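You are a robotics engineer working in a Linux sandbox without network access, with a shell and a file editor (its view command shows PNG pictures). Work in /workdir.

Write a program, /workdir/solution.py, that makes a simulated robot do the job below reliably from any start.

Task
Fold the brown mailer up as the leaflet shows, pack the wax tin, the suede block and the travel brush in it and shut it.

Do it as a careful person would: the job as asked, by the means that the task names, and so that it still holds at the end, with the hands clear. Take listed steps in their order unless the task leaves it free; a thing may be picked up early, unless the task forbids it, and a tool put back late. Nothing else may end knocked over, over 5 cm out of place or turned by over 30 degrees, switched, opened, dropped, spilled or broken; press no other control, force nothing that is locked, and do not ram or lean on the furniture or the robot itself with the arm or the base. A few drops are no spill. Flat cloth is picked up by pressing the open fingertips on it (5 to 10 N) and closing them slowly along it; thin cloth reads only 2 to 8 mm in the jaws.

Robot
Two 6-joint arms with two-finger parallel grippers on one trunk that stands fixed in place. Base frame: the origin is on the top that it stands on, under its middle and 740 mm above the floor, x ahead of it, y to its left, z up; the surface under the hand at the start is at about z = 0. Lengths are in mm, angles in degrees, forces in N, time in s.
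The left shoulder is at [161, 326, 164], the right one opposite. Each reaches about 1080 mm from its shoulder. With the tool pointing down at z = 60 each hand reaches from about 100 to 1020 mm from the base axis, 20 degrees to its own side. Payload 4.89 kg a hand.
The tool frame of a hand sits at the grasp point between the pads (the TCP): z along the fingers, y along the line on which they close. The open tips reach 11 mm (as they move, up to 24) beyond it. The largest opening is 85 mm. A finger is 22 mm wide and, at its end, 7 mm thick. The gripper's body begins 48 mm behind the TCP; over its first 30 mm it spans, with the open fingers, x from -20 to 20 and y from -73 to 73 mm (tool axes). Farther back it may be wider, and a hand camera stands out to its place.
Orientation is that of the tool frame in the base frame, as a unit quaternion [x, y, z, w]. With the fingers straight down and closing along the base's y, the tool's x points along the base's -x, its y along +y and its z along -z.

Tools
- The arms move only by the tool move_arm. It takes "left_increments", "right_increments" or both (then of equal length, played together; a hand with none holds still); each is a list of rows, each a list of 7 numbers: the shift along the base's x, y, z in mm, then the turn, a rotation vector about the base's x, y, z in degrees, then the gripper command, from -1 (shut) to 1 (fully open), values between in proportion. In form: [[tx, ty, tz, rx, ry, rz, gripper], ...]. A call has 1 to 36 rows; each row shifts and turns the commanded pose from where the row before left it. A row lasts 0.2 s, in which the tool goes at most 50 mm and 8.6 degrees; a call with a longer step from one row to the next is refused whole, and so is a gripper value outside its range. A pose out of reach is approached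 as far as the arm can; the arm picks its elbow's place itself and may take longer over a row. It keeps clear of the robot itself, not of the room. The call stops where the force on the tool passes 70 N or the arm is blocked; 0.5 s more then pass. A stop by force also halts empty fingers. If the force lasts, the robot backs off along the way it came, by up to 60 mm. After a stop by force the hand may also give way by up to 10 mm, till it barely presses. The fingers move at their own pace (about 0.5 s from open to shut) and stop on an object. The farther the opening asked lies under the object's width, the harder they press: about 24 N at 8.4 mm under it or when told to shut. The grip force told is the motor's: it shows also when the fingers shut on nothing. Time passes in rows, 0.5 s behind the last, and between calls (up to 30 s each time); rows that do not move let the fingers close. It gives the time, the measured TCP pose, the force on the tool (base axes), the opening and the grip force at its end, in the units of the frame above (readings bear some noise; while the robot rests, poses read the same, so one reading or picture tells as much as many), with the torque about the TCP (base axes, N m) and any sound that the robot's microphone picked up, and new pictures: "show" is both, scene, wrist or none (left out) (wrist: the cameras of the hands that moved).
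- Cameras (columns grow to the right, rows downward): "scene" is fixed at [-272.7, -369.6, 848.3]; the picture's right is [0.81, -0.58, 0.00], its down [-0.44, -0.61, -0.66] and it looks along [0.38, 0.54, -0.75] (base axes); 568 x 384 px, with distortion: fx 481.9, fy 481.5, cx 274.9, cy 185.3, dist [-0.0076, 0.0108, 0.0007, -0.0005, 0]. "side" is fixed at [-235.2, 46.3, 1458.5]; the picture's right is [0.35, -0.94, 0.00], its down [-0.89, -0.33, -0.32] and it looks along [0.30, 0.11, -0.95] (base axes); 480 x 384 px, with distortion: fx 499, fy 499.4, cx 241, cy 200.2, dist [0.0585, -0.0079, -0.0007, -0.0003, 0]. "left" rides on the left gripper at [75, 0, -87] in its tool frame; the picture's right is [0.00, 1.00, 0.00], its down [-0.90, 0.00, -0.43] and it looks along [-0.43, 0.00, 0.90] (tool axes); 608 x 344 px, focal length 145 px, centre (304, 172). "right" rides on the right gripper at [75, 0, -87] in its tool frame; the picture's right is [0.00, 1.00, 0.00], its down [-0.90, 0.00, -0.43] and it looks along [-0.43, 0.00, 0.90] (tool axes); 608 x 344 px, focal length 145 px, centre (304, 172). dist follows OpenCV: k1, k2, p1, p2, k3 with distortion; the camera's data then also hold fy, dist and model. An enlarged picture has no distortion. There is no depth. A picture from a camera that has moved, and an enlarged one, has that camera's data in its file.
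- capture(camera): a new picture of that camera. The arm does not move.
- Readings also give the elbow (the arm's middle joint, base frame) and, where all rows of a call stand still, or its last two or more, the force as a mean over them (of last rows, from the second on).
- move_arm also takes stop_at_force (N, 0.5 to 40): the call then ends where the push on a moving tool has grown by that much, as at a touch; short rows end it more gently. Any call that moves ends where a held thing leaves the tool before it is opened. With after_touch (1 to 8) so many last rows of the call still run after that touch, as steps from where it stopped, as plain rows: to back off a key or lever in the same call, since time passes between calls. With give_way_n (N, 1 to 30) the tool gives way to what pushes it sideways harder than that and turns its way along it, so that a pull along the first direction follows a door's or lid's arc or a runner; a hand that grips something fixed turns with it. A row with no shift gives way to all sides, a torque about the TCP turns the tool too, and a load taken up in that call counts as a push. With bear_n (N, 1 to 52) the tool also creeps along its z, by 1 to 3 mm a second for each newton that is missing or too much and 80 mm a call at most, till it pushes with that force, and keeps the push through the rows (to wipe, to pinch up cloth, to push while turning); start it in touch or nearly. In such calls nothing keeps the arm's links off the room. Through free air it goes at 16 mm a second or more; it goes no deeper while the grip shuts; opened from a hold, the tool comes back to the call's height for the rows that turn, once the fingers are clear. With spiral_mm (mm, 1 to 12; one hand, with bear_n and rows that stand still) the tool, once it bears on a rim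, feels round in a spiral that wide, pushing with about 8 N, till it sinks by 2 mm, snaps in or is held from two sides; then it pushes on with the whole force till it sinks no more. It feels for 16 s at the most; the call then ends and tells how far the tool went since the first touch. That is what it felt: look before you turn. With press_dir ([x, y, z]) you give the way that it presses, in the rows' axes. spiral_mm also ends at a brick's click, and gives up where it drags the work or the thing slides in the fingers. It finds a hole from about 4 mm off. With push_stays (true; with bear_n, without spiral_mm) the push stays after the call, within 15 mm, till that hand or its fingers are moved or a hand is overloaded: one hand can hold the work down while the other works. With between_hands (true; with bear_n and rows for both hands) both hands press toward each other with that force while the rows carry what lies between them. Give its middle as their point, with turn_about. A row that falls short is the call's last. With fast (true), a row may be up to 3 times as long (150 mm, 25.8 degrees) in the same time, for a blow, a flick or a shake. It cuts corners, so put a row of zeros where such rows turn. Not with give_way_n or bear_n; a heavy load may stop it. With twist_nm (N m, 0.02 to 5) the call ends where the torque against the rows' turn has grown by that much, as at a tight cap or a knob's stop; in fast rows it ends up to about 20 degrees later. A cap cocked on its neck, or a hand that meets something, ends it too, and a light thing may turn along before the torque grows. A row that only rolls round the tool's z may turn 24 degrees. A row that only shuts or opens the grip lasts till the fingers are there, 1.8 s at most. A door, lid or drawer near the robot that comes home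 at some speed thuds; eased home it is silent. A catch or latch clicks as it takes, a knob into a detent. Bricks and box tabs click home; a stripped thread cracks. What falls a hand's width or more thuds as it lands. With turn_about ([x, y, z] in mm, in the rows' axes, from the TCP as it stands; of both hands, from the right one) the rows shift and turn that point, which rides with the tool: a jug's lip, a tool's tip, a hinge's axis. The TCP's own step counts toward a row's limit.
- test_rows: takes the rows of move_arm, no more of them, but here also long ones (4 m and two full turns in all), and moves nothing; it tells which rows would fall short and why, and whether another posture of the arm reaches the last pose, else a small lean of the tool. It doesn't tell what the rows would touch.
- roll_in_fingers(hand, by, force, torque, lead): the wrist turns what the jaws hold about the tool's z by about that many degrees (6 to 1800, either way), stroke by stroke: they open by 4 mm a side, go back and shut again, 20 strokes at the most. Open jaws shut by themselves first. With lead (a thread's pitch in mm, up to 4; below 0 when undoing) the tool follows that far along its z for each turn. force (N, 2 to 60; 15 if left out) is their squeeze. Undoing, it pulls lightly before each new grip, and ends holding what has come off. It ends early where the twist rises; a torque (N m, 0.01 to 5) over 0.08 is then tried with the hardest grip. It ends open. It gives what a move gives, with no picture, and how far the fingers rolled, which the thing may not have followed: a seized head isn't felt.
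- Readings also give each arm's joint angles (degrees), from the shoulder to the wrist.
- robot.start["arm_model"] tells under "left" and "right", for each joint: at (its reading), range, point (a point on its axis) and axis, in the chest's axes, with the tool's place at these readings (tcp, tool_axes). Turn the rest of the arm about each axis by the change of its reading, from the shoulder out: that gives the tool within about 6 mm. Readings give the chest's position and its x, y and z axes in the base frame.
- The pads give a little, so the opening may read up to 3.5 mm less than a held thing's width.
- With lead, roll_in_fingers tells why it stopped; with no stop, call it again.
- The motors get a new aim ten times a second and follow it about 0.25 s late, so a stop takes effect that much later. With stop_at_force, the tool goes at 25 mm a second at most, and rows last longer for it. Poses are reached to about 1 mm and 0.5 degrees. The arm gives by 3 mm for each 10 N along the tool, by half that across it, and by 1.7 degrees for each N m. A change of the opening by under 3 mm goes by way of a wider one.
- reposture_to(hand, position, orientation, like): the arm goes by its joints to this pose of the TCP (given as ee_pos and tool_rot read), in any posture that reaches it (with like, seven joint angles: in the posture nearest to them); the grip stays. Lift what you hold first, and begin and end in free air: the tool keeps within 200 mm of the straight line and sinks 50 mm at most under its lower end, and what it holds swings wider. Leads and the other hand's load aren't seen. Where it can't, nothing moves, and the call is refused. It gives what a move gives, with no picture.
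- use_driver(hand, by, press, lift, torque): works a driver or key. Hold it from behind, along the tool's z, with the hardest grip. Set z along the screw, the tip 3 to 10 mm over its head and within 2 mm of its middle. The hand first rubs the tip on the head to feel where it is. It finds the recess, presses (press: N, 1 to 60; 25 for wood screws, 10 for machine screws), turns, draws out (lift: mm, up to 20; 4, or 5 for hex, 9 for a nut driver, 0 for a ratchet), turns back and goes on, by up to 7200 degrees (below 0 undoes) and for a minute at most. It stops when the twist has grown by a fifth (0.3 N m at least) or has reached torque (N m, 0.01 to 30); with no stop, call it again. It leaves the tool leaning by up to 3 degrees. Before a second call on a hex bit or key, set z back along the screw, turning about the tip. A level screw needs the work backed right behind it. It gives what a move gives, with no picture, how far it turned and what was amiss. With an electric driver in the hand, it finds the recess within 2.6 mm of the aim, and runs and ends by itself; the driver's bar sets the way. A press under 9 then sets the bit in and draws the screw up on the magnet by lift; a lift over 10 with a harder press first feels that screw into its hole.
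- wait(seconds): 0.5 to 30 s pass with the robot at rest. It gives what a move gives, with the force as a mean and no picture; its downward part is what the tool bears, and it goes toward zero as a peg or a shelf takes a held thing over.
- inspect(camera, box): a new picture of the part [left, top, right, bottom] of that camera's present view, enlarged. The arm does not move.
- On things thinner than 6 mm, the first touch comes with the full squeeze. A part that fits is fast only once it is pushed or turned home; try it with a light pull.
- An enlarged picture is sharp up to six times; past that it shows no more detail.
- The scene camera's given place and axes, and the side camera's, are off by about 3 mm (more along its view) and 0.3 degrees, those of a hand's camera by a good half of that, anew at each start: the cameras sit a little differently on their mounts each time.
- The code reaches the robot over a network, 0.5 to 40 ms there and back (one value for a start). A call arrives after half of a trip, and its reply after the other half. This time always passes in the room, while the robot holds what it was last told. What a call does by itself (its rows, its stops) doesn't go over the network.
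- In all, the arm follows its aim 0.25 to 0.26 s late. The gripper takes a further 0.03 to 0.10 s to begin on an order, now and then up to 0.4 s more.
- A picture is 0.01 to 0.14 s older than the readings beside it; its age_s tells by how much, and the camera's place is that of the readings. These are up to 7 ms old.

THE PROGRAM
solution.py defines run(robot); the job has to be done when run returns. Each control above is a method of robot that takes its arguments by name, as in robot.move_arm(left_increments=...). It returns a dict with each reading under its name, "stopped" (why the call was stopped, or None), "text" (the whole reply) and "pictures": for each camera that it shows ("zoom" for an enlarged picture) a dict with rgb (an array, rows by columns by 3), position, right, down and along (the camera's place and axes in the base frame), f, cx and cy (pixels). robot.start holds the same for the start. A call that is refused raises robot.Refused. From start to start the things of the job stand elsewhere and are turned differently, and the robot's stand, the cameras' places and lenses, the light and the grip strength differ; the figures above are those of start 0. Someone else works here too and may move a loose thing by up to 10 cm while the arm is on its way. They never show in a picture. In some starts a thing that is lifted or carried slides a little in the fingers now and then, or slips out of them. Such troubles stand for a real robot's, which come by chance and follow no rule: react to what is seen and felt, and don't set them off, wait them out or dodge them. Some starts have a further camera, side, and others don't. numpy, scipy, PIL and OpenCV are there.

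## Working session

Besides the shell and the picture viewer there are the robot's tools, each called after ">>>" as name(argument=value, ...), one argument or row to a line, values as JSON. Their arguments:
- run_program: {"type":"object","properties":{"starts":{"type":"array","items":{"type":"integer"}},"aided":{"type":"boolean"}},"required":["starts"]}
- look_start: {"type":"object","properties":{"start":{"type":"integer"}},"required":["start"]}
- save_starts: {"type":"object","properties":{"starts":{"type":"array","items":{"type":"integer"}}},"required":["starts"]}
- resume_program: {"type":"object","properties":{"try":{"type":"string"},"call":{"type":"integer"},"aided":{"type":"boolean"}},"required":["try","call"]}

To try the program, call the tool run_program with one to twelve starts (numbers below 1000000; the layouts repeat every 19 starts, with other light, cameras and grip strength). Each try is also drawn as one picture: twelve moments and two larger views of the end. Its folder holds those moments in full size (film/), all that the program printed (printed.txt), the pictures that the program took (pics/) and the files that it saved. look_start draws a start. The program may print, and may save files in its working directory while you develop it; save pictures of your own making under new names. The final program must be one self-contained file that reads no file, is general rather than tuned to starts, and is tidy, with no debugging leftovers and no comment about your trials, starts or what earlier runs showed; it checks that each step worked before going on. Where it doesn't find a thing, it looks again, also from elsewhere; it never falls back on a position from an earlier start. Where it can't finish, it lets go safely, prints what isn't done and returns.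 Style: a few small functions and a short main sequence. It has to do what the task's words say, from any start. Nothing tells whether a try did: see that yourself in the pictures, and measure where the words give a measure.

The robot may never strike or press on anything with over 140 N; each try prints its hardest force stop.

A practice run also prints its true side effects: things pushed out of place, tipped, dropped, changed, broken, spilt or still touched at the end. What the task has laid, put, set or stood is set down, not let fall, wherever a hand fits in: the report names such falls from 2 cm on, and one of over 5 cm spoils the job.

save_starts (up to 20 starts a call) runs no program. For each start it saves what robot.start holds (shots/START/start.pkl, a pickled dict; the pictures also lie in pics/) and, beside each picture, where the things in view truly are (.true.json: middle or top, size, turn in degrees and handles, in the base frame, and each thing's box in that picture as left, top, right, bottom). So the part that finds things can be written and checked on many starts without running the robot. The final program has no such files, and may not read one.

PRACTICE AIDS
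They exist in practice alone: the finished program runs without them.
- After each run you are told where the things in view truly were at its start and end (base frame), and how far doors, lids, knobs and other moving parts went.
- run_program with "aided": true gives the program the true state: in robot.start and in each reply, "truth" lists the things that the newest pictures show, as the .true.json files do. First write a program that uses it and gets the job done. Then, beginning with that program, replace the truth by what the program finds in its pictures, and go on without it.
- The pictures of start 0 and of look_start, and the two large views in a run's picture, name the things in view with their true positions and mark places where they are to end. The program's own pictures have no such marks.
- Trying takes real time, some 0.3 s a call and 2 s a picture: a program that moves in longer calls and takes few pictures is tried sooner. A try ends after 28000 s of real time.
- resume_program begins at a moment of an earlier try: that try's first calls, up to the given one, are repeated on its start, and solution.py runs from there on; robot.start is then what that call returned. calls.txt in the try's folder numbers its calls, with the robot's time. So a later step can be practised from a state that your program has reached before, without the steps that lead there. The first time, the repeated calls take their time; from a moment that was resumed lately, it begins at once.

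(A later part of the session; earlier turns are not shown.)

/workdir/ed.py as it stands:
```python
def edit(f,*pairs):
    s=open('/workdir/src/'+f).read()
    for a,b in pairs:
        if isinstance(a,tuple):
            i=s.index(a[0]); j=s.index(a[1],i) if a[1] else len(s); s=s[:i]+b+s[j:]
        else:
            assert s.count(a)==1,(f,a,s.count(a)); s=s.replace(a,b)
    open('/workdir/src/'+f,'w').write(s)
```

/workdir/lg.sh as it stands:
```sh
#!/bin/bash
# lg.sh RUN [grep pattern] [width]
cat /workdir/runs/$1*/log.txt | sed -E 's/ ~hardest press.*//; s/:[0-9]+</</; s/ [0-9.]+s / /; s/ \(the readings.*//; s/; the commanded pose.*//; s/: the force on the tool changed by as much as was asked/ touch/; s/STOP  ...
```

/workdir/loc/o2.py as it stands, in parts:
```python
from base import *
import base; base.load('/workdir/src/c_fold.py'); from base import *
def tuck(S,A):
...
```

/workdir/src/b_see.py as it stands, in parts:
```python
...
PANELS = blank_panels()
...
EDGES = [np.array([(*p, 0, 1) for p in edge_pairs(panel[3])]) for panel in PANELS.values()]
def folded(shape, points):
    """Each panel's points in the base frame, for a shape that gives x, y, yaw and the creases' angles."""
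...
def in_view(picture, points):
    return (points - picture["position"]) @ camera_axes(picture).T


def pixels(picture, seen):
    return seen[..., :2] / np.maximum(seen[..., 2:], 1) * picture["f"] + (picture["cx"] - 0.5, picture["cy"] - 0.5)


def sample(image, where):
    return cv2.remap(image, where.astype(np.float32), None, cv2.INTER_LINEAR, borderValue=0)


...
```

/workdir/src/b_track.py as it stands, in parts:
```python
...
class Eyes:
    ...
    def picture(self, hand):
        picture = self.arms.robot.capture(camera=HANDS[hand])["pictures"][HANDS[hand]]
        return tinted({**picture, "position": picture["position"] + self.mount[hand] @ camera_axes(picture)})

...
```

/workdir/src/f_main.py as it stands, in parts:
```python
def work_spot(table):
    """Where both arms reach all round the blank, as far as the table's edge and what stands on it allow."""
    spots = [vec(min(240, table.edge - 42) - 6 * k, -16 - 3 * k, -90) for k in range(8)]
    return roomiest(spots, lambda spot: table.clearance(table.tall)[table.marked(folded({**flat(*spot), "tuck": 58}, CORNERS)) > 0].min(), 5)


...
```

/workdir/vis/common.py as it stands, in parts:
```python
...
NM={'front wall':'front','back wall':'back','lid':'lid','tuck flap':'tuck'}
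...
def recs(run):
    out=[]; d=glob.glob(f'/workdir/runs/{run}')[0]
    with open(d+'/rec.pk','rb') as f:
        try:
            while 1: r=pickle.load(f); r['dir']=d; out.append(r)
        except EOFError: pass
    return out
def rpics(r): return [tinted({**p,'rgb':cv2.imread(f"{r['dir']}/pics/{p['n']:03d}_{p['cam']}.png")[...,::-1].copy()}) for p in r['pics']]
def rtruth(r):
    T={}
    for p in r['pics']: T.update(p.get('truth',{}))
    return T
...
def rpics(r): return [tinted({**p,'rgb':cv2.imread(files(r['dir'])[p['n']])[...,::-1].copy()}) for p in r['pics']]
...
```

```bash
cd /workdir && cat runs/037_start104*/printed.txt | head -30; cat runs/037_start111*/printed.txt | head -30; ls runs/037_start111*/film runs/037_start104*/pics | head -100; grep -n "11[3-7]" runs/037_start104*/calls.txt | head -12 | cut -c1-200
```

```text
Not finished: the left wall crease stands at 1 instead of 90 degrees, the left rim crease stands at -8 instead of 85 degrees, the left inner crease stands at 80 instead of 94 degrees
Not finished: the back crease stands at 66 instead of 82 degrees, the front crease stands at 77 instead of 89 degrees
runs/037_start104/pics:
000_left.json
000_left.png
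000_right.json
000_right.png
000_scene.json
000_scene.png
000_side.json
000_side.png
002_left.json
002_left.png
003_right.json
003_right.png
006_left.json
006_left.png
007_right.json
007_right.png
012_right.json
012_right.png
021_right.json
021_right.png
022_left.json
022_left.png
026_right.json
026_right.png
036_right.json
036_right.png
037_left.json
037_left.png
044_left.json
044_left.png
045_right.json
045_right.png
051_left.json
051_left.png
052_right.json
052_right.png
060_left.json
060_left.png
061_right.json
061_right.png
074_left.json
074_left.png
075_right.json
075_right.png
078_left.json
078_left.png
079_right.json
079_right.png
093_left.json
093_left.png
094_right.json
094_right.png
102_left.json
102_left.png
103_right.json
103_right.png
110_left.json
110_left.png
111_right.json
111_right.png
117_left.json
117_left.png
118_right.json
118_right.png
126_left.json
126_left.png
127_right.json
127_right.png
132_left.json
132_left.png
133_right.json
133_right.png
139_left.json
139_left.png
140_right.json
140_right.png
144_left.json
144_left.png
145_right.json
145_right.png
154_left.json
154_left.png
155_right.json
155_right.png
161_left.json
161_left.png
162_right.json
162_right.png
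167_left.json
167_left.png
168_right.json
168_right.png
176_left.json
176_left.png
177_right.json
177_right.png
184_left.json
184_left.png
185_right.json
51:51 116.3 s move_arm
52:52 117.3 s move_arm
113:113 228.0 s capture
114:114 228.0 s capture
115:115 232.6 s move_arm
116:116 240.1 s move_arm
117:117 240.2 s capture
```

```bash
cd /workdir && cat vis/common.py vis/v3.py vis/tr.py | head -120
```

```text
import os; os.environ["OPENBLAS_NUM_THREADS"]="1"
import pickle,glob,sys,cv2,json,time,numpy as np
np.set_printoptions(precision=1,suppress=True,linewidth=200)
for f in sorted(glob.glob('/workdir/src/[a-x]_*.py')): exec(compile(open(f).read(),f,'exec'),globals())
LAY=json.load(open('/workdir/loc/layouts.json'))
def kp(run,k): return pickle.load(open(glob.glob(f'/workdir/runs/{run}/k{k:02d}_*.pk')[0],'rb'))
def proj(p,X):
    d=(np.asarray(X,float)-p['position'])@np.array([p['right'],p['down'],p['along']]).T
    return d[...,:2]/d[...,2:]*p['f']+[p['cx'],p['cy']]
def say(*a,**k): pass
log=look=say
NM={'front wall':'front','back wall':'back','lid':'lid','tuck flap':'tuck'}
for s in('left','right'): NM.update({f'{s} front ear':f'{s} front ear',f'{s} back ear':f'{s} back ear',f'{s} lid wing':f'{s} wing',f'{s} outer wall':f'{s} wall',f'{s} wall top':f'{s} rim',f'{s} inner wall':f'{s} inner'})
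def true_shape(T,last):
    s=dict(last); P={NM[n[13:]]:t for n,t in T.items() if 'now' in t}
    for n,t in P.items(): s[n]=t['now']
    ys=[];cs=[]
    for n,t in P.items():
        if n in('front','back','lid','tuck') or n.endswith(('wall','rim','inner')): ys.append((bearing(t['axis'])-bearing(PANELS[n][2])-s['yaw']+180)%360-180+s['yaw'])
    if ys: s['yaw']=np.mean(ys)
    for n,t in P.items():
        if PANELS[n][0]=='floor': cs.append(np.array(t['pivot'][:2])-spin(z=s['yaw']).apply([*PANELS[n][1],0])[:2])
    if 'brown mailer' in T: cs.append(T['brown mailer']['centre'][:2])
    if cs: s['x'],s['y']=np.mean(cs,0)
    return s
def draw(p,shape,col=(255,255,0)):
    im=p['rgb'].copy(); m=silhouette(p,folded(shape,CORNERS)); im[cv2.morphologyEx(m,cv2.MORPH_GRADIENT,np.ones((2,2),np.uint8))>0]=col; return im
def tile(ims,n=3,f='/workdir/v.png'):
    ims=list(ims)
    while len(ims)%n: ims.append(ims[0]*0)
    cv2.imwrite(f,np.vstack([np.hstack(ims[i:i+n]) for i in range(0,len(ims),n)])[...,::-1])
def pics_of(d): return [tinted({**d['pics'][c],'hand':h}) for h,c in HANDS.items() if c in d['pics']]
CAMD={(h,i):(2 if i<3 else .2) for h in HANDS for i in range(6)}
def true_mount(run,ks=range(0,15)):
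    s=flat(240,-10,-90); data=[]
    for i,f in enumerate(sorted(glob.glob(f'/workdir/runs/{run}/k*.pk'))):
        d=pickle.load(open(f,'rb')); s=true_shape(d['truth'],s)
        if i in ks and d['tag']!='item': data.append((s,pics_of(d)))
    m=dict.fromkeys(CAMD,0.)
    for near in(4,2,1.5,1):
        E=[];J=[]
        for s,ps in data:
            pts=np.vstack(folded(s,EDGES)); sh=[{**s,**m},*({**s,**m,k:m[k]+.1} for k in m)]
            for p in ps: e,j=edge_errors(p,sh,[pts]*13,10); E.append(e); J.append(j*10)
        e=np.concatenate(E); J=np.vstack(J); w=J.T/(1+(e/near)**2)**2/16; sp=vec(*CAMD.values())
        st=np.linalg.solve(w@J+np.diag(sp**-2),w@e-vec(*m.values())/sp**2); m={k:m[k]+x for k,x in zip(m,st)}
    return m
def recs(run):
    out=[]; d=glob.glob(f'/workdir/runs/{run}')[0]
    with open(d+'/rec.pk','rb') as f:
        try:
            while 1: r=pickle.load(f); r['dir']=d; out.append(r)
        except EOFError: pass
    return out
def rpics(r): return [tinted({**p,'rgb':cv2.imread(f"{r['dir']}/pics/{p['n']:03d}_{p['cam']}.png")[...,::-1].copy()}) for p in r['pics']]
def rtruth(r):
    T={}
    for p in r['pics']: T.update(p.get('truth',{}))
    return T
def rec(run,n,kind=None): return next(r for r in recs(run) if r['pics'][0]['n']==n and kind in(None,r['kind']))
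import functools
@functools.lru_cache(None)
def files(d):
    caps=[int(l.split()[0]) for l in open(d+'/calls.txt') if 'capture' in l]
    fs=sorted((f for f in glob.glob(d+'/pics/*.png') if '/000_' not in f),key=lambda f:int(os.path.basename(f).split('_')[0])); assert len(fs)==len(caps),(len(fs),len(caps))
    return dict(zip(caps,fs))
def rpics(r): return [tinted({**p,'rgb':cv2.imread(files(r['dir'])[p['n']])[...,::-1].copy()}) for p in r['pics']]
def box_on(im,p,size,pose,z,col):
    pts=np.c_[placed(oblong(*size[:2]),*pose),[z]*4]; cv2.polylines(im,[np.int32(8*proj(p,pts))],True,col,1,shift=3)
def show_close(r):
    p=rpics(r)[0]; im=p['rgb'].copy(); t=p['truth'].get(r['name']); size=ITEMS[r['name']].size
    if t: box_on(im,p,size,(*t['centre'][:2],t['yaw']),t['centre'][2]+size[2]/2,(0,255,0))
    if r['got'] is not None: box_on(im,p,size,r['got'],r['base']+size[2],(255,0,255))
    return im
@functools.lru_cache(None)
def remount(d,cam):
    old=eval(open(d+'/log.txt').readline().split('mount ')[1].replace('array','np.array'))[-1 if cam=='left' else 1]
    j=json.load(open(f'{d}/pics/000_{cam}.json')); j=j.get('camera',j) if isinstance(j.get('camera'),dict) else j
    p={k:np.array(j[k]) for k in('position','right','down','along','f','cx','cy')}; p['rgb']=cv2.imread(f'{d}/pics/000_{cam}.png')[...,::-1].copy()
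    M=camera_axes(p); T=Rotation.from_matrix(M.T@np.array([[0,1,0],[-.9026,0,-.4305],[-.4305,0,.9026]]))
    return mount_error(p,p['position']-T.apply([75,0,-87]),T)-old
def rpics(r): return [tinted({**p,'position':p['position']+(remount(r['dir'],p['cam'])@camera_axes(p) if '/033' in r['dir'] else 0),'rgb':cv2.imread(files(r['dir'])[p['n']])[...,::-1].copy()}) for p in r['pics']]
@functools.lru_cache(None)
def remount(d,cam):
    old=eval(open(d+'/log.txt').readline().split('mount ')[1].replace('array','np.array'))[-1 if cam=='left' else 1]
    st=pickle.load(open(f"/workdir/shots/{d.split('start')[-1]}/start.pkl",'rb'))
    return mount_error(st['pictures'][cam],np.array(st[cam+'_ee_pos']),Rotation.from_quat(st[cam+'_tool_rot']))-old
from common import *
ims=[]
for a in sys.argv[1:]:
    run,n=a.split(':'); r=rec(run.replace('_','_start'),int(n),'follow'); ts=true_shape(rtruth(r),r['seen'])
    for p in rpics(r):
        im=draw(p,ts,(0,255,0)); im=draw({**p,'rgb':im},r['seen'],(255,0,255)); ims.append(im)
tile(ims,2)
from common import *
# tr.py glob tmin keys...
for d in sorted(glob.glob('/workdir/runs/'+sys.argv[1])):
    o=[];last=None
    for r in recs(d.split('/')[-1]):
        if r['kind']!='follow' or r['t']<float(sys.argv[2]): continue
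        P={NM[n[13:]]:t['now'] for n,t in rtruth(r).items() if 'now' in t}; v='/'.join(f"{P[k]:.0f}" if k in P else '-' for k in sys.argv[3:])
        if v!=last: o.append(f"{r['t']:.0f}:{v}")
        last=v
    print(d.split('start')[-1],' '.join(o))
```

```bash
cd /workdir/vis && python3 v3.py 037_104:102 037_104:113 037_104:117 && cp ../v.png ../v1.png && python3 v3.py 037_111:185 037_111:194 037_111:199 && cp ../v.png ../v2.png
```

```text
(no output)
```

View /workdir/v1.png

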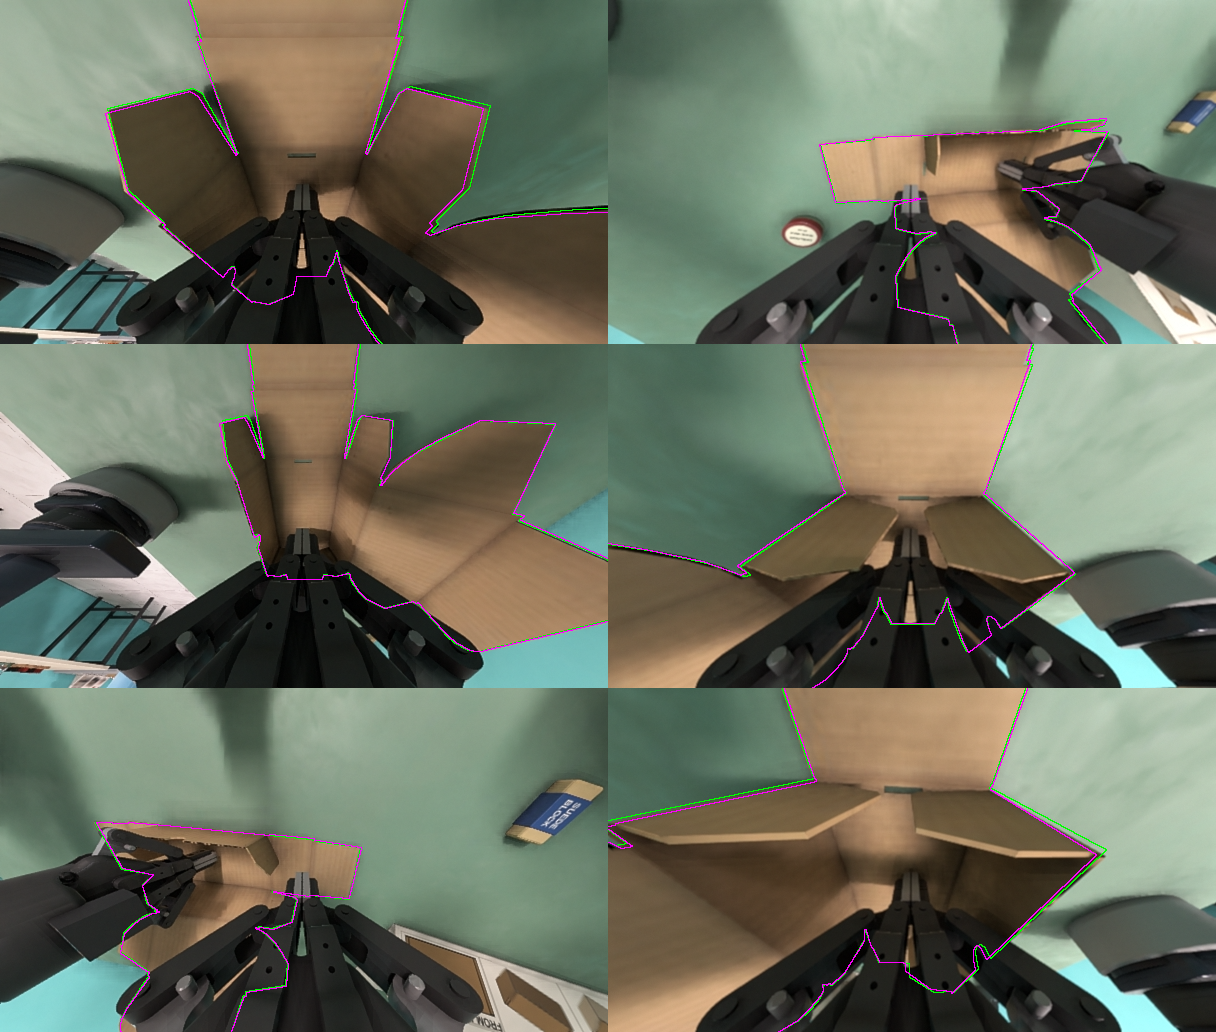

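```bash
cd /workdir && for r in 035_start9 036_start9; do echo $r; ./lg.sh $r 'sweep_ear<|SEE fold_ears|Rfe=|Lfe=' 150 | head -24; done; cd vis; python3 tr.py '03[4-7]*' 150 front "left front ear" "right front ear" | cut -c1-200
```

```text
035_start9
210 SEE fold<fold_tray p111 [247 -20 -86] 343/353 err[-0.6 -0.5 -0.4] front=94(92) Lfe=-32(-31) Rfe=-31(-31)
219   c117 sweep_ear<fold_ears lF[-3 -5 25] R[115 -83 8]
226   c118 sweep_ear<fold_ears lF[-7 0 24] R[113 -14 84]
226 SEE fold_ears<fold p119 [251 -12 -85] 190/199 err[-0.3 -0.5  0.1] front=81(81)
232   c121 sweep_ear<fold_ears lF[-6 0 25] R[117 83 13]
240   c122 sweep_ear<fold_ears lF[-4 -2 24] R[60 28 18]
242   c123 sweep_ear<fold_ears lF[-6 -1 26] R[116 13 85]
242 SEE fold_ears<fold p124 [252 -13 -85] 185/187 err[-0.2  0.3 -0. ] back=72(70)
249 SEE fold<fold_tray p130 [251 -14 -85] 170/174 err[ 1.4  0.2 -0.1] Rfe=90(95) Rbe=90(90)
254   c132 sweep_ear<fold_ears L[-113 -85 8] e[2.1 -2.1 -1.9] lF[-3 -6 2] rF[3 3 22]
262   c133 sweep_ear<fold_ears L[-113 -10 87] e[0.3 2.8 1.7] rF[6 0 23]
262 SEE fold_ears<fold p134 [287 -31 -118] 219/234 err[ 2.5 -0.1 -0.4] front=102(90) Lfe=90(-70) Rfe=90(76)
274   c140 sweep_ear<fold_ears L[-119 85 14] e[-2.3 3. 1.9] rF[2 -1 25]
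281   c141 sweep_ear<fold_ears L[-60 27 18] rF[2 0 26]
283   c142 sweep_ear<fold_ears L[-112 11 86] rF[1 -3 26]
283 SEE fold_ears<fold p143 [287 -30 -118] 183/191 err[ 1.6 -0.7 -0.3] front=102(90) back=69(70) Lfe=90(-70) Rfe=90(76)
292 SEE fold<fold_tray p150 [288 -30 -117] 136/145 err[ 1.1  0.1 -0.1] front=102(90) Lfe=90(-70) Lbe=90(91) Rfe=90(76)
312 SEE fold<fold_tray p155 [289 -30 -117] 229/234 err[-0.3  0.1 -0.2] front=91(91) back=82(83) lid=-35(-36) Lfe=90(-70) Rfe=90(76)
322 SEE lift_flap<lift_side p163 [289 -30 -117] 57/57 err[ 0.1 -0.  -0.1] Lfe=90(-70) Rfe=90(76) Ri=-0(0)
331 SEE lift_flap<lift_side p170 [290 -29 -117] 50/50 err[ 0.6 -0.7 -0.1] Lfe=90(-70) Rfe=90(76) Ri=22(21)
353 SEE fold<fold_tray p184 [293 -26 -117] 188/208 err[0.  0.1 0.3] Lfe=90(-68) Rw=118 Rr=85(86) Ri=94(94)
363 SEE fold<fold_tray p190 [293 -25 -117] 430/480 err[ 0.4 -0.3 -0.1] Lfe=90(-68) Rw=89(90) Rr=85(86) Ri=94(94)
372 SEE lift_flap<lift_side p198 [292 -25 -117] 46/46 err[ 0.4 -1.3 -0.1] Lfe=90(-68) Li=-2(0)
381 SEE lift_flap<lift_side p205 [292 -25 -118] 42/45 err[ 1.  -0.8 -0.3] Lfe=90(-69) Li=18(21)
036_start9
192 SEE fold<fold_tray p94 [243 -16 -88] 307/327 err[-0.6  0.1 -0.1] front=88(88) back=81(16) lid=-38(58) tuck=40(1) Lfe=-13(-12) Lbe=-12(0) Rfe=-12(-
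202   c101 sweep_ear<fold_ears lF[-3 -6 25] R[116 -87 9]
209   c102 sweep_ear<fold_ears lF[-5 -1 26] R[113 -17 86] e[-0.8 -4.2 1.2]
209 SEE fold_ears<fold p103 [243 -17 -87] 200/203 err[ 0.1 -0.9  0.2] front=76(76) back=81(15) lid=-38(58) Lbe=-12(0)
214   c105 sweep_ear<fold_ears lF[-4 -2 25] R[116 80 14]
222   c106 sweep_ear<fold_ears lF[-3 0 25] R[61 28 19]
224   c107 sweep_ear<fold_ears lF[-4 1 25] R[113 14 85]
224 SEE fold_ears<fold p108 [244 -17 -87] 148/158 err[-0.   0.5 -0.1] back=44(10) Lbe=-12(0) Rbe=90(-1)
231 SEE fold<fold_tray p114 [244 -18 -87] 90/99 err[ 1.9  0.2 -0.1] back=44(10) lid=-38(56) Rfe=90(93) Rbe=22(-1)
242 SEE fold<fold_tray p121 [244 -18 -87] 298/390 err[ 0.2  0.2 -0.1] lid=-38(56) tuck=40(1) Lbe=-12(0) Rfe=91(93) Rbe=98(-1)
252   c127 sweep_ear<fold_ears L[-115 -90 12] rF[5 -5 29]
260   c128 sweep_ear<fold_ears L[-114 -9 85] e[-0.5 3.7 0.4] rF[6 -3 28]
260 SEE fold_ears<fold p129 [244 -18 -87] 145/149 err[ 0.6 -0.4  0.1] front=77(77) back=44(10) Lbe=-12(0) Rbe=90(-1)
265   c131 sweep_ear<fold_ears L[-116 83 14] rF[4 -4 29]
273   c132 sweep_ear<fold_ears L[-61 27 17] e[-1.1 -0.4 -2.9] rF[4 -3 27]
275   c133 sweep_ear<fold_ears L[-111 12 85] rF[4 -3 29]
275 SEE fold_ears<fold p134 [244 -17 -87] 141/142 err[-0.  -0.1  0.2] back=43(9) Lbe=90(-1) Rbe=90(-0)
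282 SEE fold<fold_tray p140 [244 -18 -87] 99/103 err[1.  0.2 0.2] back=43(9) lid=-38(56) Lfe=90(90) Lbe=34(-1) Rbe=90(-0)
293 SEE fold<fold_tray p147 [245 -17 -87] 296/381 err[-0.1  0.2  0.1] lid=-38(56) tuck=40(1) Lfe=90(90) Lbe=95(-1) Rbe=90(-0)
14 163:-/-/- 168:48/0/-0 215:90/-19/-19 232:78/-19/93 266:72/96/93 306:90/96/93
17 157:89/-16/-16 173:74/-16/95 207:78/93/95 247:90/93/95
3 158:-/-/- 162:0/0/0 185:1/0/0 202:26/0/0 217:90/-22/-22 234:79/-22/95 267:79/92/95 307:91/92/95
36 155:89/-16/-16 171:74/-16/96 193:74/-16/95 205:78/92/95 245:90/92/95 284:90/92/89 301:89/92/89 311:89/-/89 319:89/92/89 349:89/89/89 426:89/-/89 452:89/89/- 465:-/89/89 485:89/89/-
7 154:-/-/- 183:0/0/0 206:1/0/0 223:25/0/0 238:88/-12/-12 254:71/-12/96 287:78/91/96 327:89/91/96 345:89/91/95
8 170:0/-/- 226:-/-/- 230:0/0/0 254:1/0/0 274:1/-/- 303:-/-/- 307:5/0/0 319:5/-1/- 339:5/-/0 357:-/-/- 374:-/-1/- 378:-/-/- 395:5/-1/0 408:6/1/- 416:-/-/- 433:6/1/0 456:8/1/0 473:27/1/0 488:89/-15/-15
0 168:1/0/0 187:26/0/0 202:91/-24/-24 219:78/-23/96 253:79/92/95 296:92/92/95 335:90/92/- 345:90/92/89 376:90/-/89 385:-/-/89 432:90/89/89 455:90/-/89 493:90/89/- 507:-/-/- 557:-/-/90 580:-/-/- 599:90
11 152:48/-/- 190:-/-/- 194:48/0/-0 249:90/-17/-17 265:75/-17/95 300:78/91/95 343:90/91/95 382:90/91/- 392:90/91/89 421:90/-/89 446:90/89/- 468:90/89/89 491:90/-/89 543:90/89/- 581:-/-/- 647:90/-/89 6
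12 174:1/0/0 193:25/0/0 208:91/-24/-24 225:80/-24/92 259:79/92/92 301:92/92/92 342:91/92/- 352:91/92/89 391:90/-/89 446:90/89/89 479:-/89/- 508:90/-/89 535:90/89/- 550:-/-/- 600:-/-/89 623:-/-/- 669:9
15 154:90/0/0 157:50/0/0 180:50/-/- 217:-/-/- 221:50/0/0 250:49/0/0 275:89/-15/-15 292:76/-15/95 326:77/91/95 369:89/91/95 407:89/91/- 417:89/91/89 455:89/-/89 466:-/-/- 485:89/89/- 507:89/89/89 550:8
36 155:90/-20/-20 171:75/-17/96 205:79/92/96 248:91/92/96 285:91/92/- 295:91/92/89 332:-/-/89 350:90/89/89 389:90/-/89 416:90/89/- 429:-/-/-
7 160:-/-/- 164:0/0/0 193:1/0/0 212:26/0/0 227:90/-22/-22 243:78/-22/95 277:79/92/95 320:91/92/95 362:91/92/- 371:91/92/89 400:91/-/89 410:-/-/- 432:91/89/89 464:91/-/89 491:91/89/- 505:-/-/- 571:91/-
8 166:0/-/- 218:-/-/- 243:0/-/- 286:-/-/- 290:0/0/0 319:1/0/0 338:27/0/0 354:90/-18/-18 372:72/-14/96 406:78/91/96 448:90/91/96 490:90/91/- 500:90/-/90 510:90/91/90 518:90/91/89 539:90/-/89 556:90/89/
9 167:1/0/0 185:0/0/0 194:24/0/0 210:92/-31/-31 226:81/-31/95 262:90/-70/76 312:91/-70/76 353:85/-68/- 363:-/-68/89 372:85/-68/89 381:85/-69/89 404:85/-/89
14 170:-/-/- 173:48/-0/0 229:88/-12/-12 246:74/-12/95 280:77/93/95 322:88/93/95 362:88/93/- 372:88/93/89 402:88/-/89 437:88/89/- 458:88/89/89 497:88/-/89 566:88/89/- 592:-/-/- 658:88/-/89 664:-/-/- 70
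16 152:0/-0/-0
18 151:88/-12/-12 167:76/-12/92 202:78/95/92 239:-/-/92 264:88/95/92 305:88/95/- 316:-/95/89 340:88/95/- 351:88/-/89 360:88/95/89 400:-/-/89 429:88/-/89 449:88/89/89 475:88/89/- 500:88/-/89 526:88/89/
2 151:1/0/0 159:26/0/0 175:87/-11/-11 191:76/-11/94 206:76/-11/93 226:77/92/93 268:88/92/93 309:87/92/- 318:87/92/89 348:87/-/89 404:87/89/89 455:87/-/89 481:87/89/- 486:-/-/- 550:87/-/89 557:-/-/- 60
36 156:87/-12/-12 172:76/-12/93 206:77/92/93 248:88/92/93 286:88/92/- 295:88/92/89 333:-/-/- 358:88/89/89 396:88/-/89 422:88/89/- 427:-/-/- 491:88/-/89 498:-/-/- 540:-/-/89
5 166:1/0/0 185:26/0/0 202:88/-12/-12 220:74/-12/89 255:78/92/89 297:88/92/89 340:88/92/- 351:88/-/89 360:88/92/89 400:88/-/89 425:88/89/89 447:88/-/89 496:88/89/- 502:-/-/- 566:88/-/89 573:-/-/- 617:
8 163:1/0/0 182:0/0/0 190:26/0/0 206:88/-12/-12 224:75/-12/95 258:78/93/95 300:89/93/95 342:88/93/- 351:88/93/89 390:88/89/89 440:88/-/89 463:88/89/- 469:-/-/- 534:88/-/89 541:-/-/- 584:-/89/- 604:-/-
9 157:1/0/0 176:26/0/0 192:88/-12/-12 209:76/-12/93 242:-/-/93 260:77/90/93 293:-/90/93 318:88/90/93 328:-/90/93 354:88/90/93 364:-/-/93 389:88/90/93 400:-/90/93
104 157:1/0/0 174:26/0/0 190:88/-12/-12 206:77/-12/94 240:87/66/94 287:88/66/94 334:88/66/- 345:88/68/89 379:88/-/89 389:-/-/89 412:90/-/89 422:-/-/89 446:91/-/89 456:-/-/89
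111 156:0/0/0 168:25/0/0 198:89/0/0 201:48/0/0 237:48/-/0 241:48/-/- 277:-/-/- 281:48/0/0 335:87/-9/-9 353:70/-7/96 385:-/-/-
113 152:1/0/0 161:26/0/0 176:86/-8/-8 193:76/-8/91 226:76/91/91 268:87/91/91 311:87/91/- 321:87/91/89 360:87/-/89 448:87/89/89 476:87/89/- 501:87/-/89 526:87/89/- 532:-/-/- 597:87/-/89 604:-/-/- 648:-
115 153:1/0/0 161:26/0/0 177:87/-11/-11 193:76/-11/92 227:76/90/92 270:88/90/92 310:88/90/- 320:87/90/89 350:87/-/89 405:87/89/89 428:87/-/89 454:87/89/- 459:-/-/- 524:87/-/89 531:-/-/- 574:-/89/-
118 164:1/0/0 182:27/0/0 198:88/-12/-12 214:77/-12/93 247:77/94/93 262:77/93/93 288:88/93/93 329:88/93/- 338:88/93/89 369:88/-/89 412:88/89/89 434:88/-/89 458:88/89/- 463:-/-/- 528:88/-/89 534:-/-/- 5
120 151:86/-9/-9 168:76/-9/95 202:76/91/95 244:87/91/95 284:87/91/- 293:87/91/89 323:87/-/89 348:87/89/89 404:87/89/- 422:87/-/89 476:87/89/- 481:-/-/- 547:87/-/89 554:-/-/- 597:-/89/-
124 155:88/-12/-12 171:76/-12/93 205:77/92/93 247:88/92/93 290:88/92/- 301:88/-/89 310:88/92/89 342:88/-/89 367:88/89/89 391:88/89/- 426:88/-/89 468:88/89/- 473:-/-/- 539:88/-/89 546:-/-/- 590:-/89/- 
127 152:-/-/- 178:0/0/0 208:1/0/0 225:26/0/0 241:88/-12/-12 258:77/-12/93 291:76/92/93 333:88/92/93 373:88/92/- 384:88/92/89 414:88/-/89 439:88/89/89 468:88/-/89 494:88/89/- 499:-/-/- 563:88/-/89 570:
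```

View /workdir/v2.png

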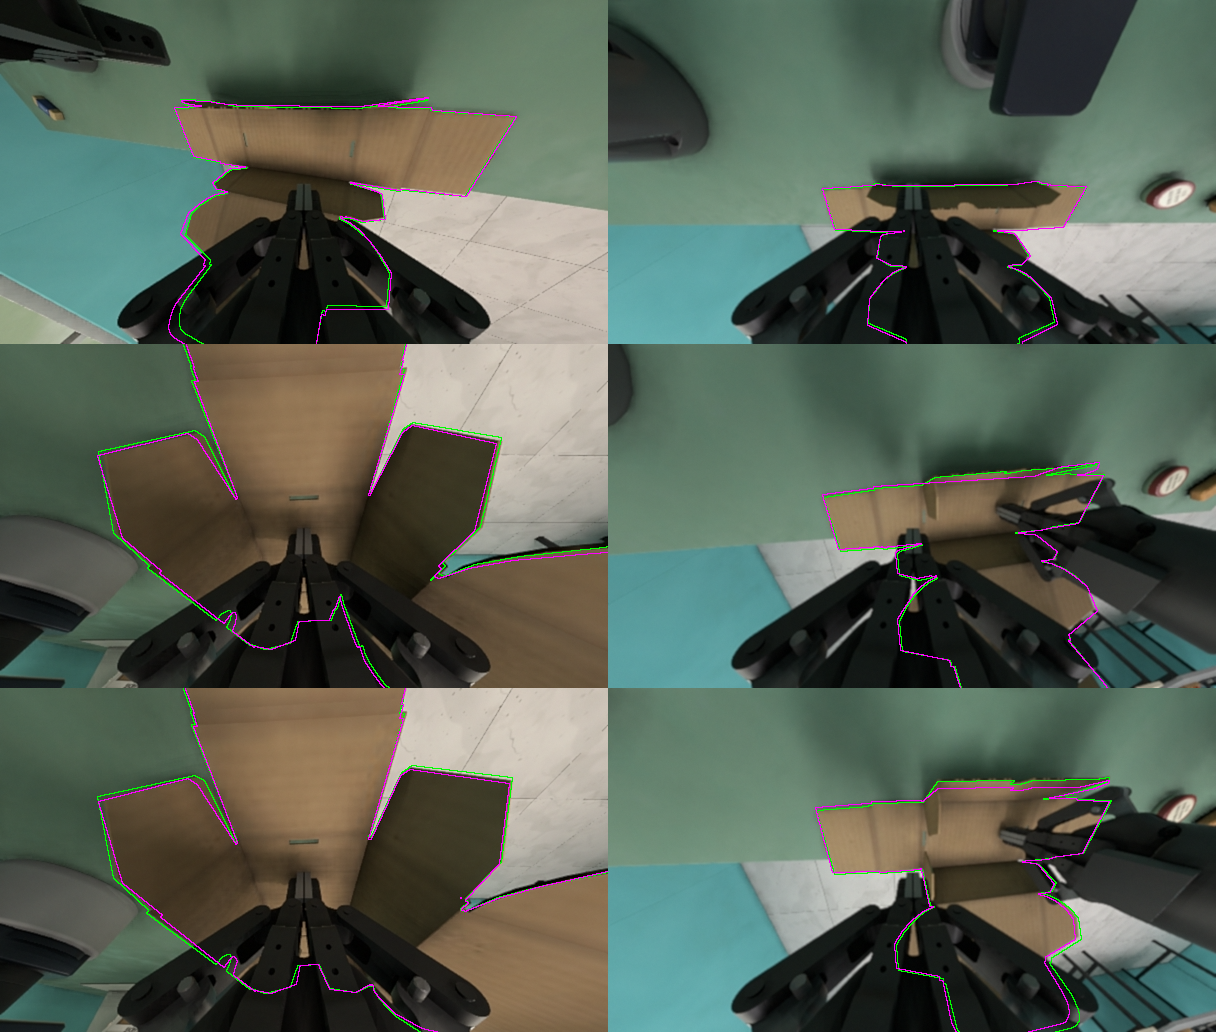

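```bash
cd /workdir/vis && cat > ear.py <<'E'
from common import *
def edge_strength(picture, shape, name):
    points = folded(shape, EDGES)[list(PANELS).index(name)]
    place = pixels(picture, in_view(picture, points))
    normal = (place[1::2] - place[::2]) @ [[0, 1], [-1, 0]]
    normal /= np.linalg.norm(normal, axis=1, keepdims=True) + 1e-9
    where = place[::2, None] + normal[:, None] * np.arange(-4, 5)[:, None]
    light, card = sample(picture["light"], where), sample(picture["card"], where)
    free = np.abs(EDGES[list(PANELS).index(name)][::2, 0]) > 100
    free &= np.abs(EDGES[list(PANELS).index(name)][::2, 1]) > 53
    step = np.abs(light[:, 2:] - light[:, :-2]).max(axis=1)
    return np.minimum(step, .25)[free].mean()
ims=[]
for d in sorted(glob.glob('/workdir/runs/03[4-7]*')):
    for r in recs(d.split('/')[-1]):
        if r['kind']=='follow' and any('ear' in k and v==90 for k,v in r['angles'].items()):
            ps=rpics(r); P={NM[n[13:]]:t['now'] for n,t in rtruth(r).items() if 'now' in t}
            o=f"{d.split('/')[-1]} p{r['pics'][0]['n']}"
            for k in r['angles']:
                p=ps[0 if 'left' in k else 1]
                if p['position'][2]>150: o+=' high'; continue
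                A=np.arange(-30,125,3); sc=np.array([edge_strength(p,{**r['seen'],k:a},k) for a in A])
                o+=f" {k} {A[sc.argmax()]}({P.get(k,999):.0f}) {sc.max():.2f} in{sc[(A>82)&(A<110)].max():.2f} out{sc[(A<76)].max():.2f}"
            print(o)
E
python3 ear.py
```

```text
034_start14 p144 right front ear 99(93) 0.22 in0.22 out0.10 right back ear 87(88) 0.24 in0.24 out0.16
034_start14 p159 left front ear 93(96) 0.25 in0.25 out0.09 left back ear 84(89) 0.25 in0.25 out0.14
034_start17 p107 right front ear 93(95) 0.20 in0.20 out0.14 right back ear 87(86) 0.20 in0.20 out0.18
034_start17 p122 left front ear 123(93) 0.20 in0.19 out0.11 left back ear 84(86) 0.18 in0.18 out0.12
034_start3 p137 right front ear 96(95) 0.25 in0.25 out0.14 right back ear 87(87) 0.17 in0.17 out0.12
034_start3 p152 left front ear 99(92) 0.23 in0.23 out0.12 left back ear 84(88) 0.16 in0.16 out0.12
034_start36 p109 right front ear 99(95) 0.19 in0.19 out0.14 right back ear 90(89) 0.17 in0.17 out0.10
034_start36 p124 left front ear 99(92) 0.24 in0.24 out0.11 left back ear 87(86) 0.18 in0.18 out0.14
034_start7 p142 right front ear 96(96) 0.23 in0.23 out0.16 right back ear 93(88) 0.17 in0.17 out0.10
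034_start7 p157 left front ear 99(91) 0.21 in0.21 out0.14 left back ear 87(87) 0.19 in0.19 out0.10
034_start8 p336 right front ear 117(95) 0.24 in0.23 out0.09 right back ear 102(86) 0.12 in0.12 out0.07
034_start8 p352 left front ear 120(91) 0.23 in0.22 out0.15 left back ear 87(87) 0.21 in0.21 out0.12
035_start0 p128 right front ear 99(96) 0.24 in0.24 out0.14 right back ear 87(90) 0.20 in0.20 out0.13
035_start0 p143 left front ear 93(92) 0.25 in0.25 out0.10 left back ear 90(88) 0.20 in0.20 out0.13
035_start11 p158 right front ear 93(95) 0.22 in0.22 out0.11 right back ear 90(91) 0.25 in0.25 out0.14
035_start11 p173 left front ear 90(91) 0.24 in0.24 out0.08 left back ear 90(89) 0.24 in0.24 out0.17
035_start12 p128 right front ear 93(92) 0.25 in0.25 out0.07 right back ear 90(87) 0.20 in0.20 out0.10
035_start12 p143 left front ear 117(92) 0.22 in0.20 out0.14 left back ear 87(90) 0.21 in0.21 out0.10
035_start15 p177 right front ear 96(95) 0.25 in0.25 out0.11 right back ear 96(90) 0.24 in0.24 out0.12
035_start15 p192 left front ear 93(91) 0.21 in0.21 out0.09 left back ear 87(90) 0.24 in0.24 out0.12
035_start36 p104 right front ear 111(96) 0.24 in0.24 out0.09 right back ear 99(90) 0.21 in0.21 out0.08
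035_start36 p119 left front ear 102(92) 0.25 in0.25 out0.11 left back ear 93(89) 0.24 in0.24 out0.11
035_start7 p130 right front ear 102(95) 0.25 in0.25 out0.12 right back ear 90(88) 0.22 in0.22 out0.09
035_start7 p145 left front ear 120(92) 0.23 in0.22 out0.13 left back ear 90(88) 0.24 in0.24 out0.09
035_start8 p231 right front ear 120(96) 0.24 in0.22 out0.06 right back ear 93(87) 0.20 in0.20 out0.10
035_start8 p246 left front ear 111(91) 0.22 in0.20 out0.14 left back ear 90(90) 0.19 in0.19 out0.11
035_start9 p130 right front ear 99(95) 0.25 in0.25 out0.12 right back ear 90(90) 0.20 in0.20 out0.12
035_start9 p150 left front ear 123(-70) 0.23 in0.19 out0.11 left back ear 87(91) 0.21 in0.21 out0.10
036_start14 p144 right front ear 93(95) 0.22 in0.22 out0.12 right back ear 87(90) 0.25 in0.25 out0.14
036_start14 p159 left front ear 93(93) 0.24 in0.24 out0.08 left back ear 84(90) 0.25 in0.25 out0.17
036_start18 p102 right front ear 93(92) 0.24 in0.24 out0.15 right back ear 90(89) 0.20 in0.20 out0.13
036_start18 p117 left front ear 123(95) 0.21 in0.21 out0.14 left back ear 90(90) 0.24 in0.24 out0.09
036_start2 p113 right front ear 99(93) 0.20 in0.20 out0.16 right back ear 87(89) 0.22 in0.22 out0.14
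036_start2 p128 left front ear 99(92) 0.24 in0.24 out0.10 left back ear 87(87) 0.21 in0.21 out0.12
036_start36 p103 right front ear 105(93) 0.23 in0.23 out0.13 right back ear 96(90) 0.19 in0.19 out0.08
036_start36 p118 left front ear 108(92) 0.23 in0.23 out0.12 left back ear 90(88) 0.23 in0.23 out0.12
036_start5 p125 right front ear 90(89) 0.23 in0.23 out0.15 right back ear 90(91) 0.20 in0.20 out0.13
036_start5 p140 left front ear 99(92) 0.23 in0.23 out0.12 left back ear 93(89) 0.23 in0.23 out0.12
036_start8 p122 right front ear 114(95) 0.24 in0.24 out0.11 right back ear 90(88) 0.23 in0.23 out0.10
036_start8 p137 left front ear 105(93) 0.20 in0.20 out0.15 left back ear 96(89) 0.22 in0.22 out0.11
036_start9 p114 right front ear 90(93) 0.21 in0.21 out0.14 right back ear 117(-1) 0.14 in0.05 out0.10
036_start9 p121 high high
036_start9 p140 left front ear 90(90) 0.23 in0.23 out0.11 left back ear 123(-1) 0.14 in0.03 out0.05
036_start9 p147 high high
037_start104 p113 right front ear 111(94) 0.19 in0.19 out0.13 right back ear 93(91) 0.23 in0.23 out0.13
037_start104 p133 left front ear 66(66) 0.20 in0.19 out0.20 left back ear 93(89) 0.23 in0.23 out0.11
037_start111 p210 high high
037_start111 p229 left front ear 114(999) 0.15 in0.14 out0.03 left back ear 111(999) 0.11 in0.11 out0.09
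037_start113 p115 right front ear 102(91) 0.23 in0.23 out0.13 right back ear 90(88) 0.20 in0.20 out0.13
037_start113 p130 left front ear 99(91) 0.20 in0.20 out0.12 left back ear 93(91) 0.24 in0.24 out0.09
037_start115 p112 right front ear 123(92) 0.20 in0.19 out0.10 right back ear 87(87) 0.17 in0.17 out0.06
037_start115 p128 left front ear 96(90) 0.20 in0.20 out0.13 left back ear 90(90) 0.23 in0.23 out0.11
037_start118 p124 right front ear 93(93) 0.22 in0.22 out0.15 right back ear 93(90) 0.23 in0.23 out0.10
037_start118 p139 left front ear 90(93) 0.24 in0.24 out0.07 left back ear 87(90) 0.20 in0.20 out0.15
037_start120 p103 right front ear 108(95) 0.24 in0.24 out0.14 right back ear 87(88) 0.21 in0.21 out0.09
037_start120 p118 left front ear 96(91) 0.24 in0.24 out0.10 left back ear 93(89) 0.23 in0.23 out0.10
037_start124 p103 right front ear 108(93) 0.21 in0.21 out0.08 right back ear 90(87) 0.21 in0.21 out0.12
037_start124 p119 left front ear 102(92) 0.23 in0.23 out0.14 left back ear 84(87) 0.20 in0.20 out0.11
037_start127 p143 right front ear 105(93) 0.20 in0.20 out0.13 right back ear 93(90) 0.22 in0.22 out0.10
037_start127 p159 left front ear 90(92) 0.23 in0.23 out0.06 left back ear 90(89) 0.22 in0.22 out0.16
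```

```bash
cd /workdir/vis && cat dry.py; cat ../loc/layouts.json | head -c 1500
```

```text
# kinematic dry run with perfect sight: clearances along every row
from common import *
import common,inspect,collections
NO=balls(((2000,0,0),(2000,0,10),1))
TUNED='fold_front_wall hold_floor sweep_ear right_walls lift_side roll_side catch_edge grip_side fold_wing swing_lid back_up crease_tuck tuck_in shut_lid square_up'.split()
class Fake:
    Refused=KeyError
    def __init__(s,k):
        s.L=LAY[str(k)]; st=pickle.load(open(f'/workdir/shots/{k}/start.pkl','rb')); s.start=st; s.P={h:[np.array(st[n+'_ee_pos']),Rotation.from_quat(st[n+'_tool_rot']),85.] for h,n in HANDS.items()}
        s.worst={}; s.why={}; s.t=0; s.held={-1:0,1:0}; s.leaf=NO; s.calls=0
        if s.L['leaf'] or s.L['box'][2]<0:
            l=s.L['leaf'] or {2:(455,335,-79),13:(465,385,-86),17:(470,350,-90)}[k]; s.l=l
            s.leaf=np.array([(*placed(np.array([[u,-96+z*.45]]),*l)[0],z,4) for u in range(-210,211,30) for z in range(5,266,26)])
        else: s.l=None
    def move_arm(s,**kw):
        fs=[f.function for f in inspect.stack(0)]; fn=next(f for f in fs[1:] if f not in('move','go','press','bear','rise','push_till_click','stand_by','<dictcomp>'))+('.sb' if 'stand_by' in fs else ''); s.calls+=1
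        n=len(next(v for k,v in kw.items() if 'incr' in k)); assert n<=36
        for i in range(n):
            for h,nm in HANDS.items():
                if nm+'_increments' in kw:
                    r=np.array(kw[nm+'_increments'][i]); assert np.linalg.norm(r[:3])<=50 and np.linalg.norm(r[3:6])<=8.6; p=s.P[h]; s.P[h]=[p[0]+r[:3],spin(*r[3:6])*p[1],(r[6]+1)*42.5]
            s.t+=.2
            if not CHECK or fn.split('.')[0] in CHECK:
                W={h:Way(p[0]+p[1].apply([0,0,tip_reach(p[2])]),p[1]) for h,p in s.P.items()}; S={h:arm_shape(h,w) for h,w in W.items()}; B={h:np.vstack(S[h][:3]) for h in S}
                v={'arms':gap(B[1],B[-1])}
                for h,nm in HANDS.items():
                    if nm+'_increments' in kw: v.update({nm[0]+'joint':2*S[h][3],nm[0]+'self':gap(S[h][0],S[h][2])-45,nm[0]+'mast':gap(B[h],MAST),nm[0]+'leaf':gap(S[h][2],s.leaf)})
                for k,x in v.items():
                    if x<s.worst.get((fn,k),99) and not(k=='arms' and fn in TUNED): s.worst[fn,k]=x; s.why[fn,k]=f"({'+'.join(a[0] for a in kw if 'incr' in a)} c{s.calls} {i}/{n} L{W[-1].tip.round().astype(int)} R{W[1].tip.round().astype(int)})" if k=='arms' else ''
        s.t+=.5; r={'stopped':None,'text':'click','time':s.t}
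        for h,nm in HANDS.items():
            p=s.P[h]; tipz=(p[0]+p[1].apply([0,0,tip_reach(p[2])]))[2]
            o=p[2]+8.5 if fn in('pick','set_down','lower') and p[2]>5 else 2. if fn in('grab_flap','drag','grab_flap.sb','close_on','fold_back_wall','turn_blank','pull_taut') and p[2]<1 else p[2]
            r.update({nm+'_finger_force':20*(o>p[2]),nm+'_ee_pos':p[0],nm+'_tool_rot':p[1].as_quat(),nm+'_opening':o,nm+'_ft_force':[0,0,max(0,3*(3-tipz))]})
        return r
CHECK=None if len(sys.argv)<3 else sys.argv[2].split(',')
class Perfect(Eyes):
    def __init__(s,arms): s.arms=arms; s.items={}; s.shunned=[]
    def picture(s,h): return None
    def survey(s):
        R=s.arms.robot; s.overview(VIEWS[0]); s.shape=flat(*R.L['box']); s.follow(); s.items={n:vec(*R.L[k]) for n,k in zip(ITEMS,('tin','block','brush'))}; s.items['wax tin'][2]=0
        k=R.k; edge={11:320,14:320,15:320,16:275}.get(k,675); T=s.table=Table.__new__(Table); Area.__init__(T,(-200,-800),(760,800),5); T.edge=edge
        T.top=(T.xy[...,0]<edge)&(T.xy[...,1]<{8:550,11:600,16:555}.get(k,690))&(T.xy[...,1]>-700); T.tall=T.marked([placed(oblong(420,193),*R.l)] if R.l else [])>0; T.bare=T.top&~T.tall&(T.distance(pan_axis(1))>70)&(T.distance(pan_axis(-1))>70)
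        rim=T.xy[T.tall&(T.clearance(~T.tall)<40)][::60]; s.arms.standing=T.standing=[(*xy, z, 15) for xy in rim for z in (20, 75, 130, 185, 240)]
    def follow(s,angles=(),pictures=None):
        if inspect.stack(0)[1].function=='lift_flap':
            s.flip=not getattr(s,'flip',False)
            if s.flip and s.shape[next(iter(angles))]<12: return s.shape
            s.flip=False
        s.shape.update(angles); s.arms.set_frame(*s.pose()); return s.shape
    def close_look(s,name,p,near,reach,base=0):
        if base>0: return None
        if inspect.stack(0)[2].function=='pick': s.g=inspect.stack(0)[2].frame.f_locals['grasp']; return s.items[name]
        yaw=s.items[name][2]+bearing(s.arms.measured(s.g.hand)[1].apply([0,1,0]))-bearing(s.g.way.turn.apply([0,1,0]))
        s.out.append(f"{name.split()[1]}{s.g.lean}/{grasp_room(s.g,s.obstacles(name)):.0f}"+('' if np.linalg.norm(near[:2]-s.pose()[:2])<60 else f">{near[0]:.0f},{near[1]:.0f}")); return vec(*near[:2],0 if name=='wax tin' else yaw)
def one(k):
    R=Fake(k); R.k=k; Perfect.out=[]; common.Eyes=Perfect; t=time.time(); common.print=lambda *a:Perfect.out.append('' if 'folded' in a[0] else str(a)); run(R)
    return f"{k} t{R.t:.0f} c{time.time()-t:.0f} "+' '.join(Perfect.out)+' ! '+' '.join(f'{f}:{w}={v:.0f}{R.why[f,w]}' for (f,w),v in R.worst.items() if v<0)
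if __name__=='__main__':
    from multiprocessing import Pool
    for o in Pool(2).imap(one,range(19) if sys.argv[1]=='all' else map(int,sys.argv[1].split(','))): print(o)
{"0": {"box": [52, 166, -126], "leaf": [517, 552, -87], "tin": [133, -148, -144], "block": [291, 280, -93], "brush": [379, -31, 124]}, "1": {"box": [132, 63, -86], "leaf": [493, 354, -77], "tin": [81, -286, -180], "block": [24, 269, 140], "brush": [289, -278, 122]}, "2": {"box": [178, -49, -85], "leaf": null, "tin": [40, -263, -80], "block": [199, 252, -19], "brush": [308, -275, 135]}, "3": {"box": [203, 14, -86], "leaf": [514, 441, -81], "tin": [69, -250, -54], "block": [81, 182, 167], "brush": [217, -138, 168]}, "4": {"box": [142, 94, -98], "leaf": [487, 505, -84], "tin": [285, -159, -108], "block": [294, 257, -54], "brush": [129, -193, 142]}, "5": {"box": [108, 169, -99], "leaf": [477, 597, -73], "tin": [139, -119, 87], "block": [280, 325, 92], "brush": [302, -36, -74]}, "6": {"box": [163, -5, -83], "leaf": [452, 511, -88], "tin": [376, -193, -117], "block": [61, 273, -143], "brush": [38, -258, -72]}, "7": {"box": [145, 49, -99], "leaf": [500, 378, -103], "tin": [158, -215, 175], "block": [83, 279, 0], "brush": [4, -167, 9]}, "8": {"box": [98, -184, -65], "leaf": [521, 217, -77], "tin": [194, -340, -7], "block": [241, 96, 160], "brush": [357, -335, 175]}, "9": {"box": [154, -21, -60], "leaf": [487, 422, -104], "tin": [171, -174, 70], "block": [160, 335, -14], "brush": [172, -293, 63]}, "10": {"box": [200, 42, -90], "leaf": [475, 472, -90], "tin": [120, -162, -101], "block": [181, 374, 127], "brush": [28, -180, -127]}, "11": {"box": [222, -91, 87], "leaf": null, "tin": [122
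```

```bash
cd /workdir && python3 - <<'E'
from ed import edit
edit('c_fold.py',("min(240, table.edge - 42)","min(240, table.edge - 65)"))
E
cd vis && time python3 dry.py 16,11
```

```text
16 t704 c22 tin-20/40>220,320 block50/21>220,-640 brush50/34>220,440 tin-20/35>220,160 tin0/43 block-10/29 brush-32/26>220,180 brush0/32  ! 
11 t645 c15 brush-20/28>260,340 tin-32/23>260,180 tin0/49 block-20/26>260,-220 block-10/26 brush-20/48>260,200 brush0/32  ! Traceback (most recent call last):
  File "<stdin>", line 2, in <module>
  File "/workdir/ed.py", line 7, in edit
    assert s.count(a)==1,(f,a,s.count(a)); s=s.replace(a,b)
           ^^^^^^^^^^^^^
AssertionError: ('c_fold.py', 'min(240, table.edge - 42)', 0)

real	0m22.321s
user	0m35.737s
sys	0m0.177s
```

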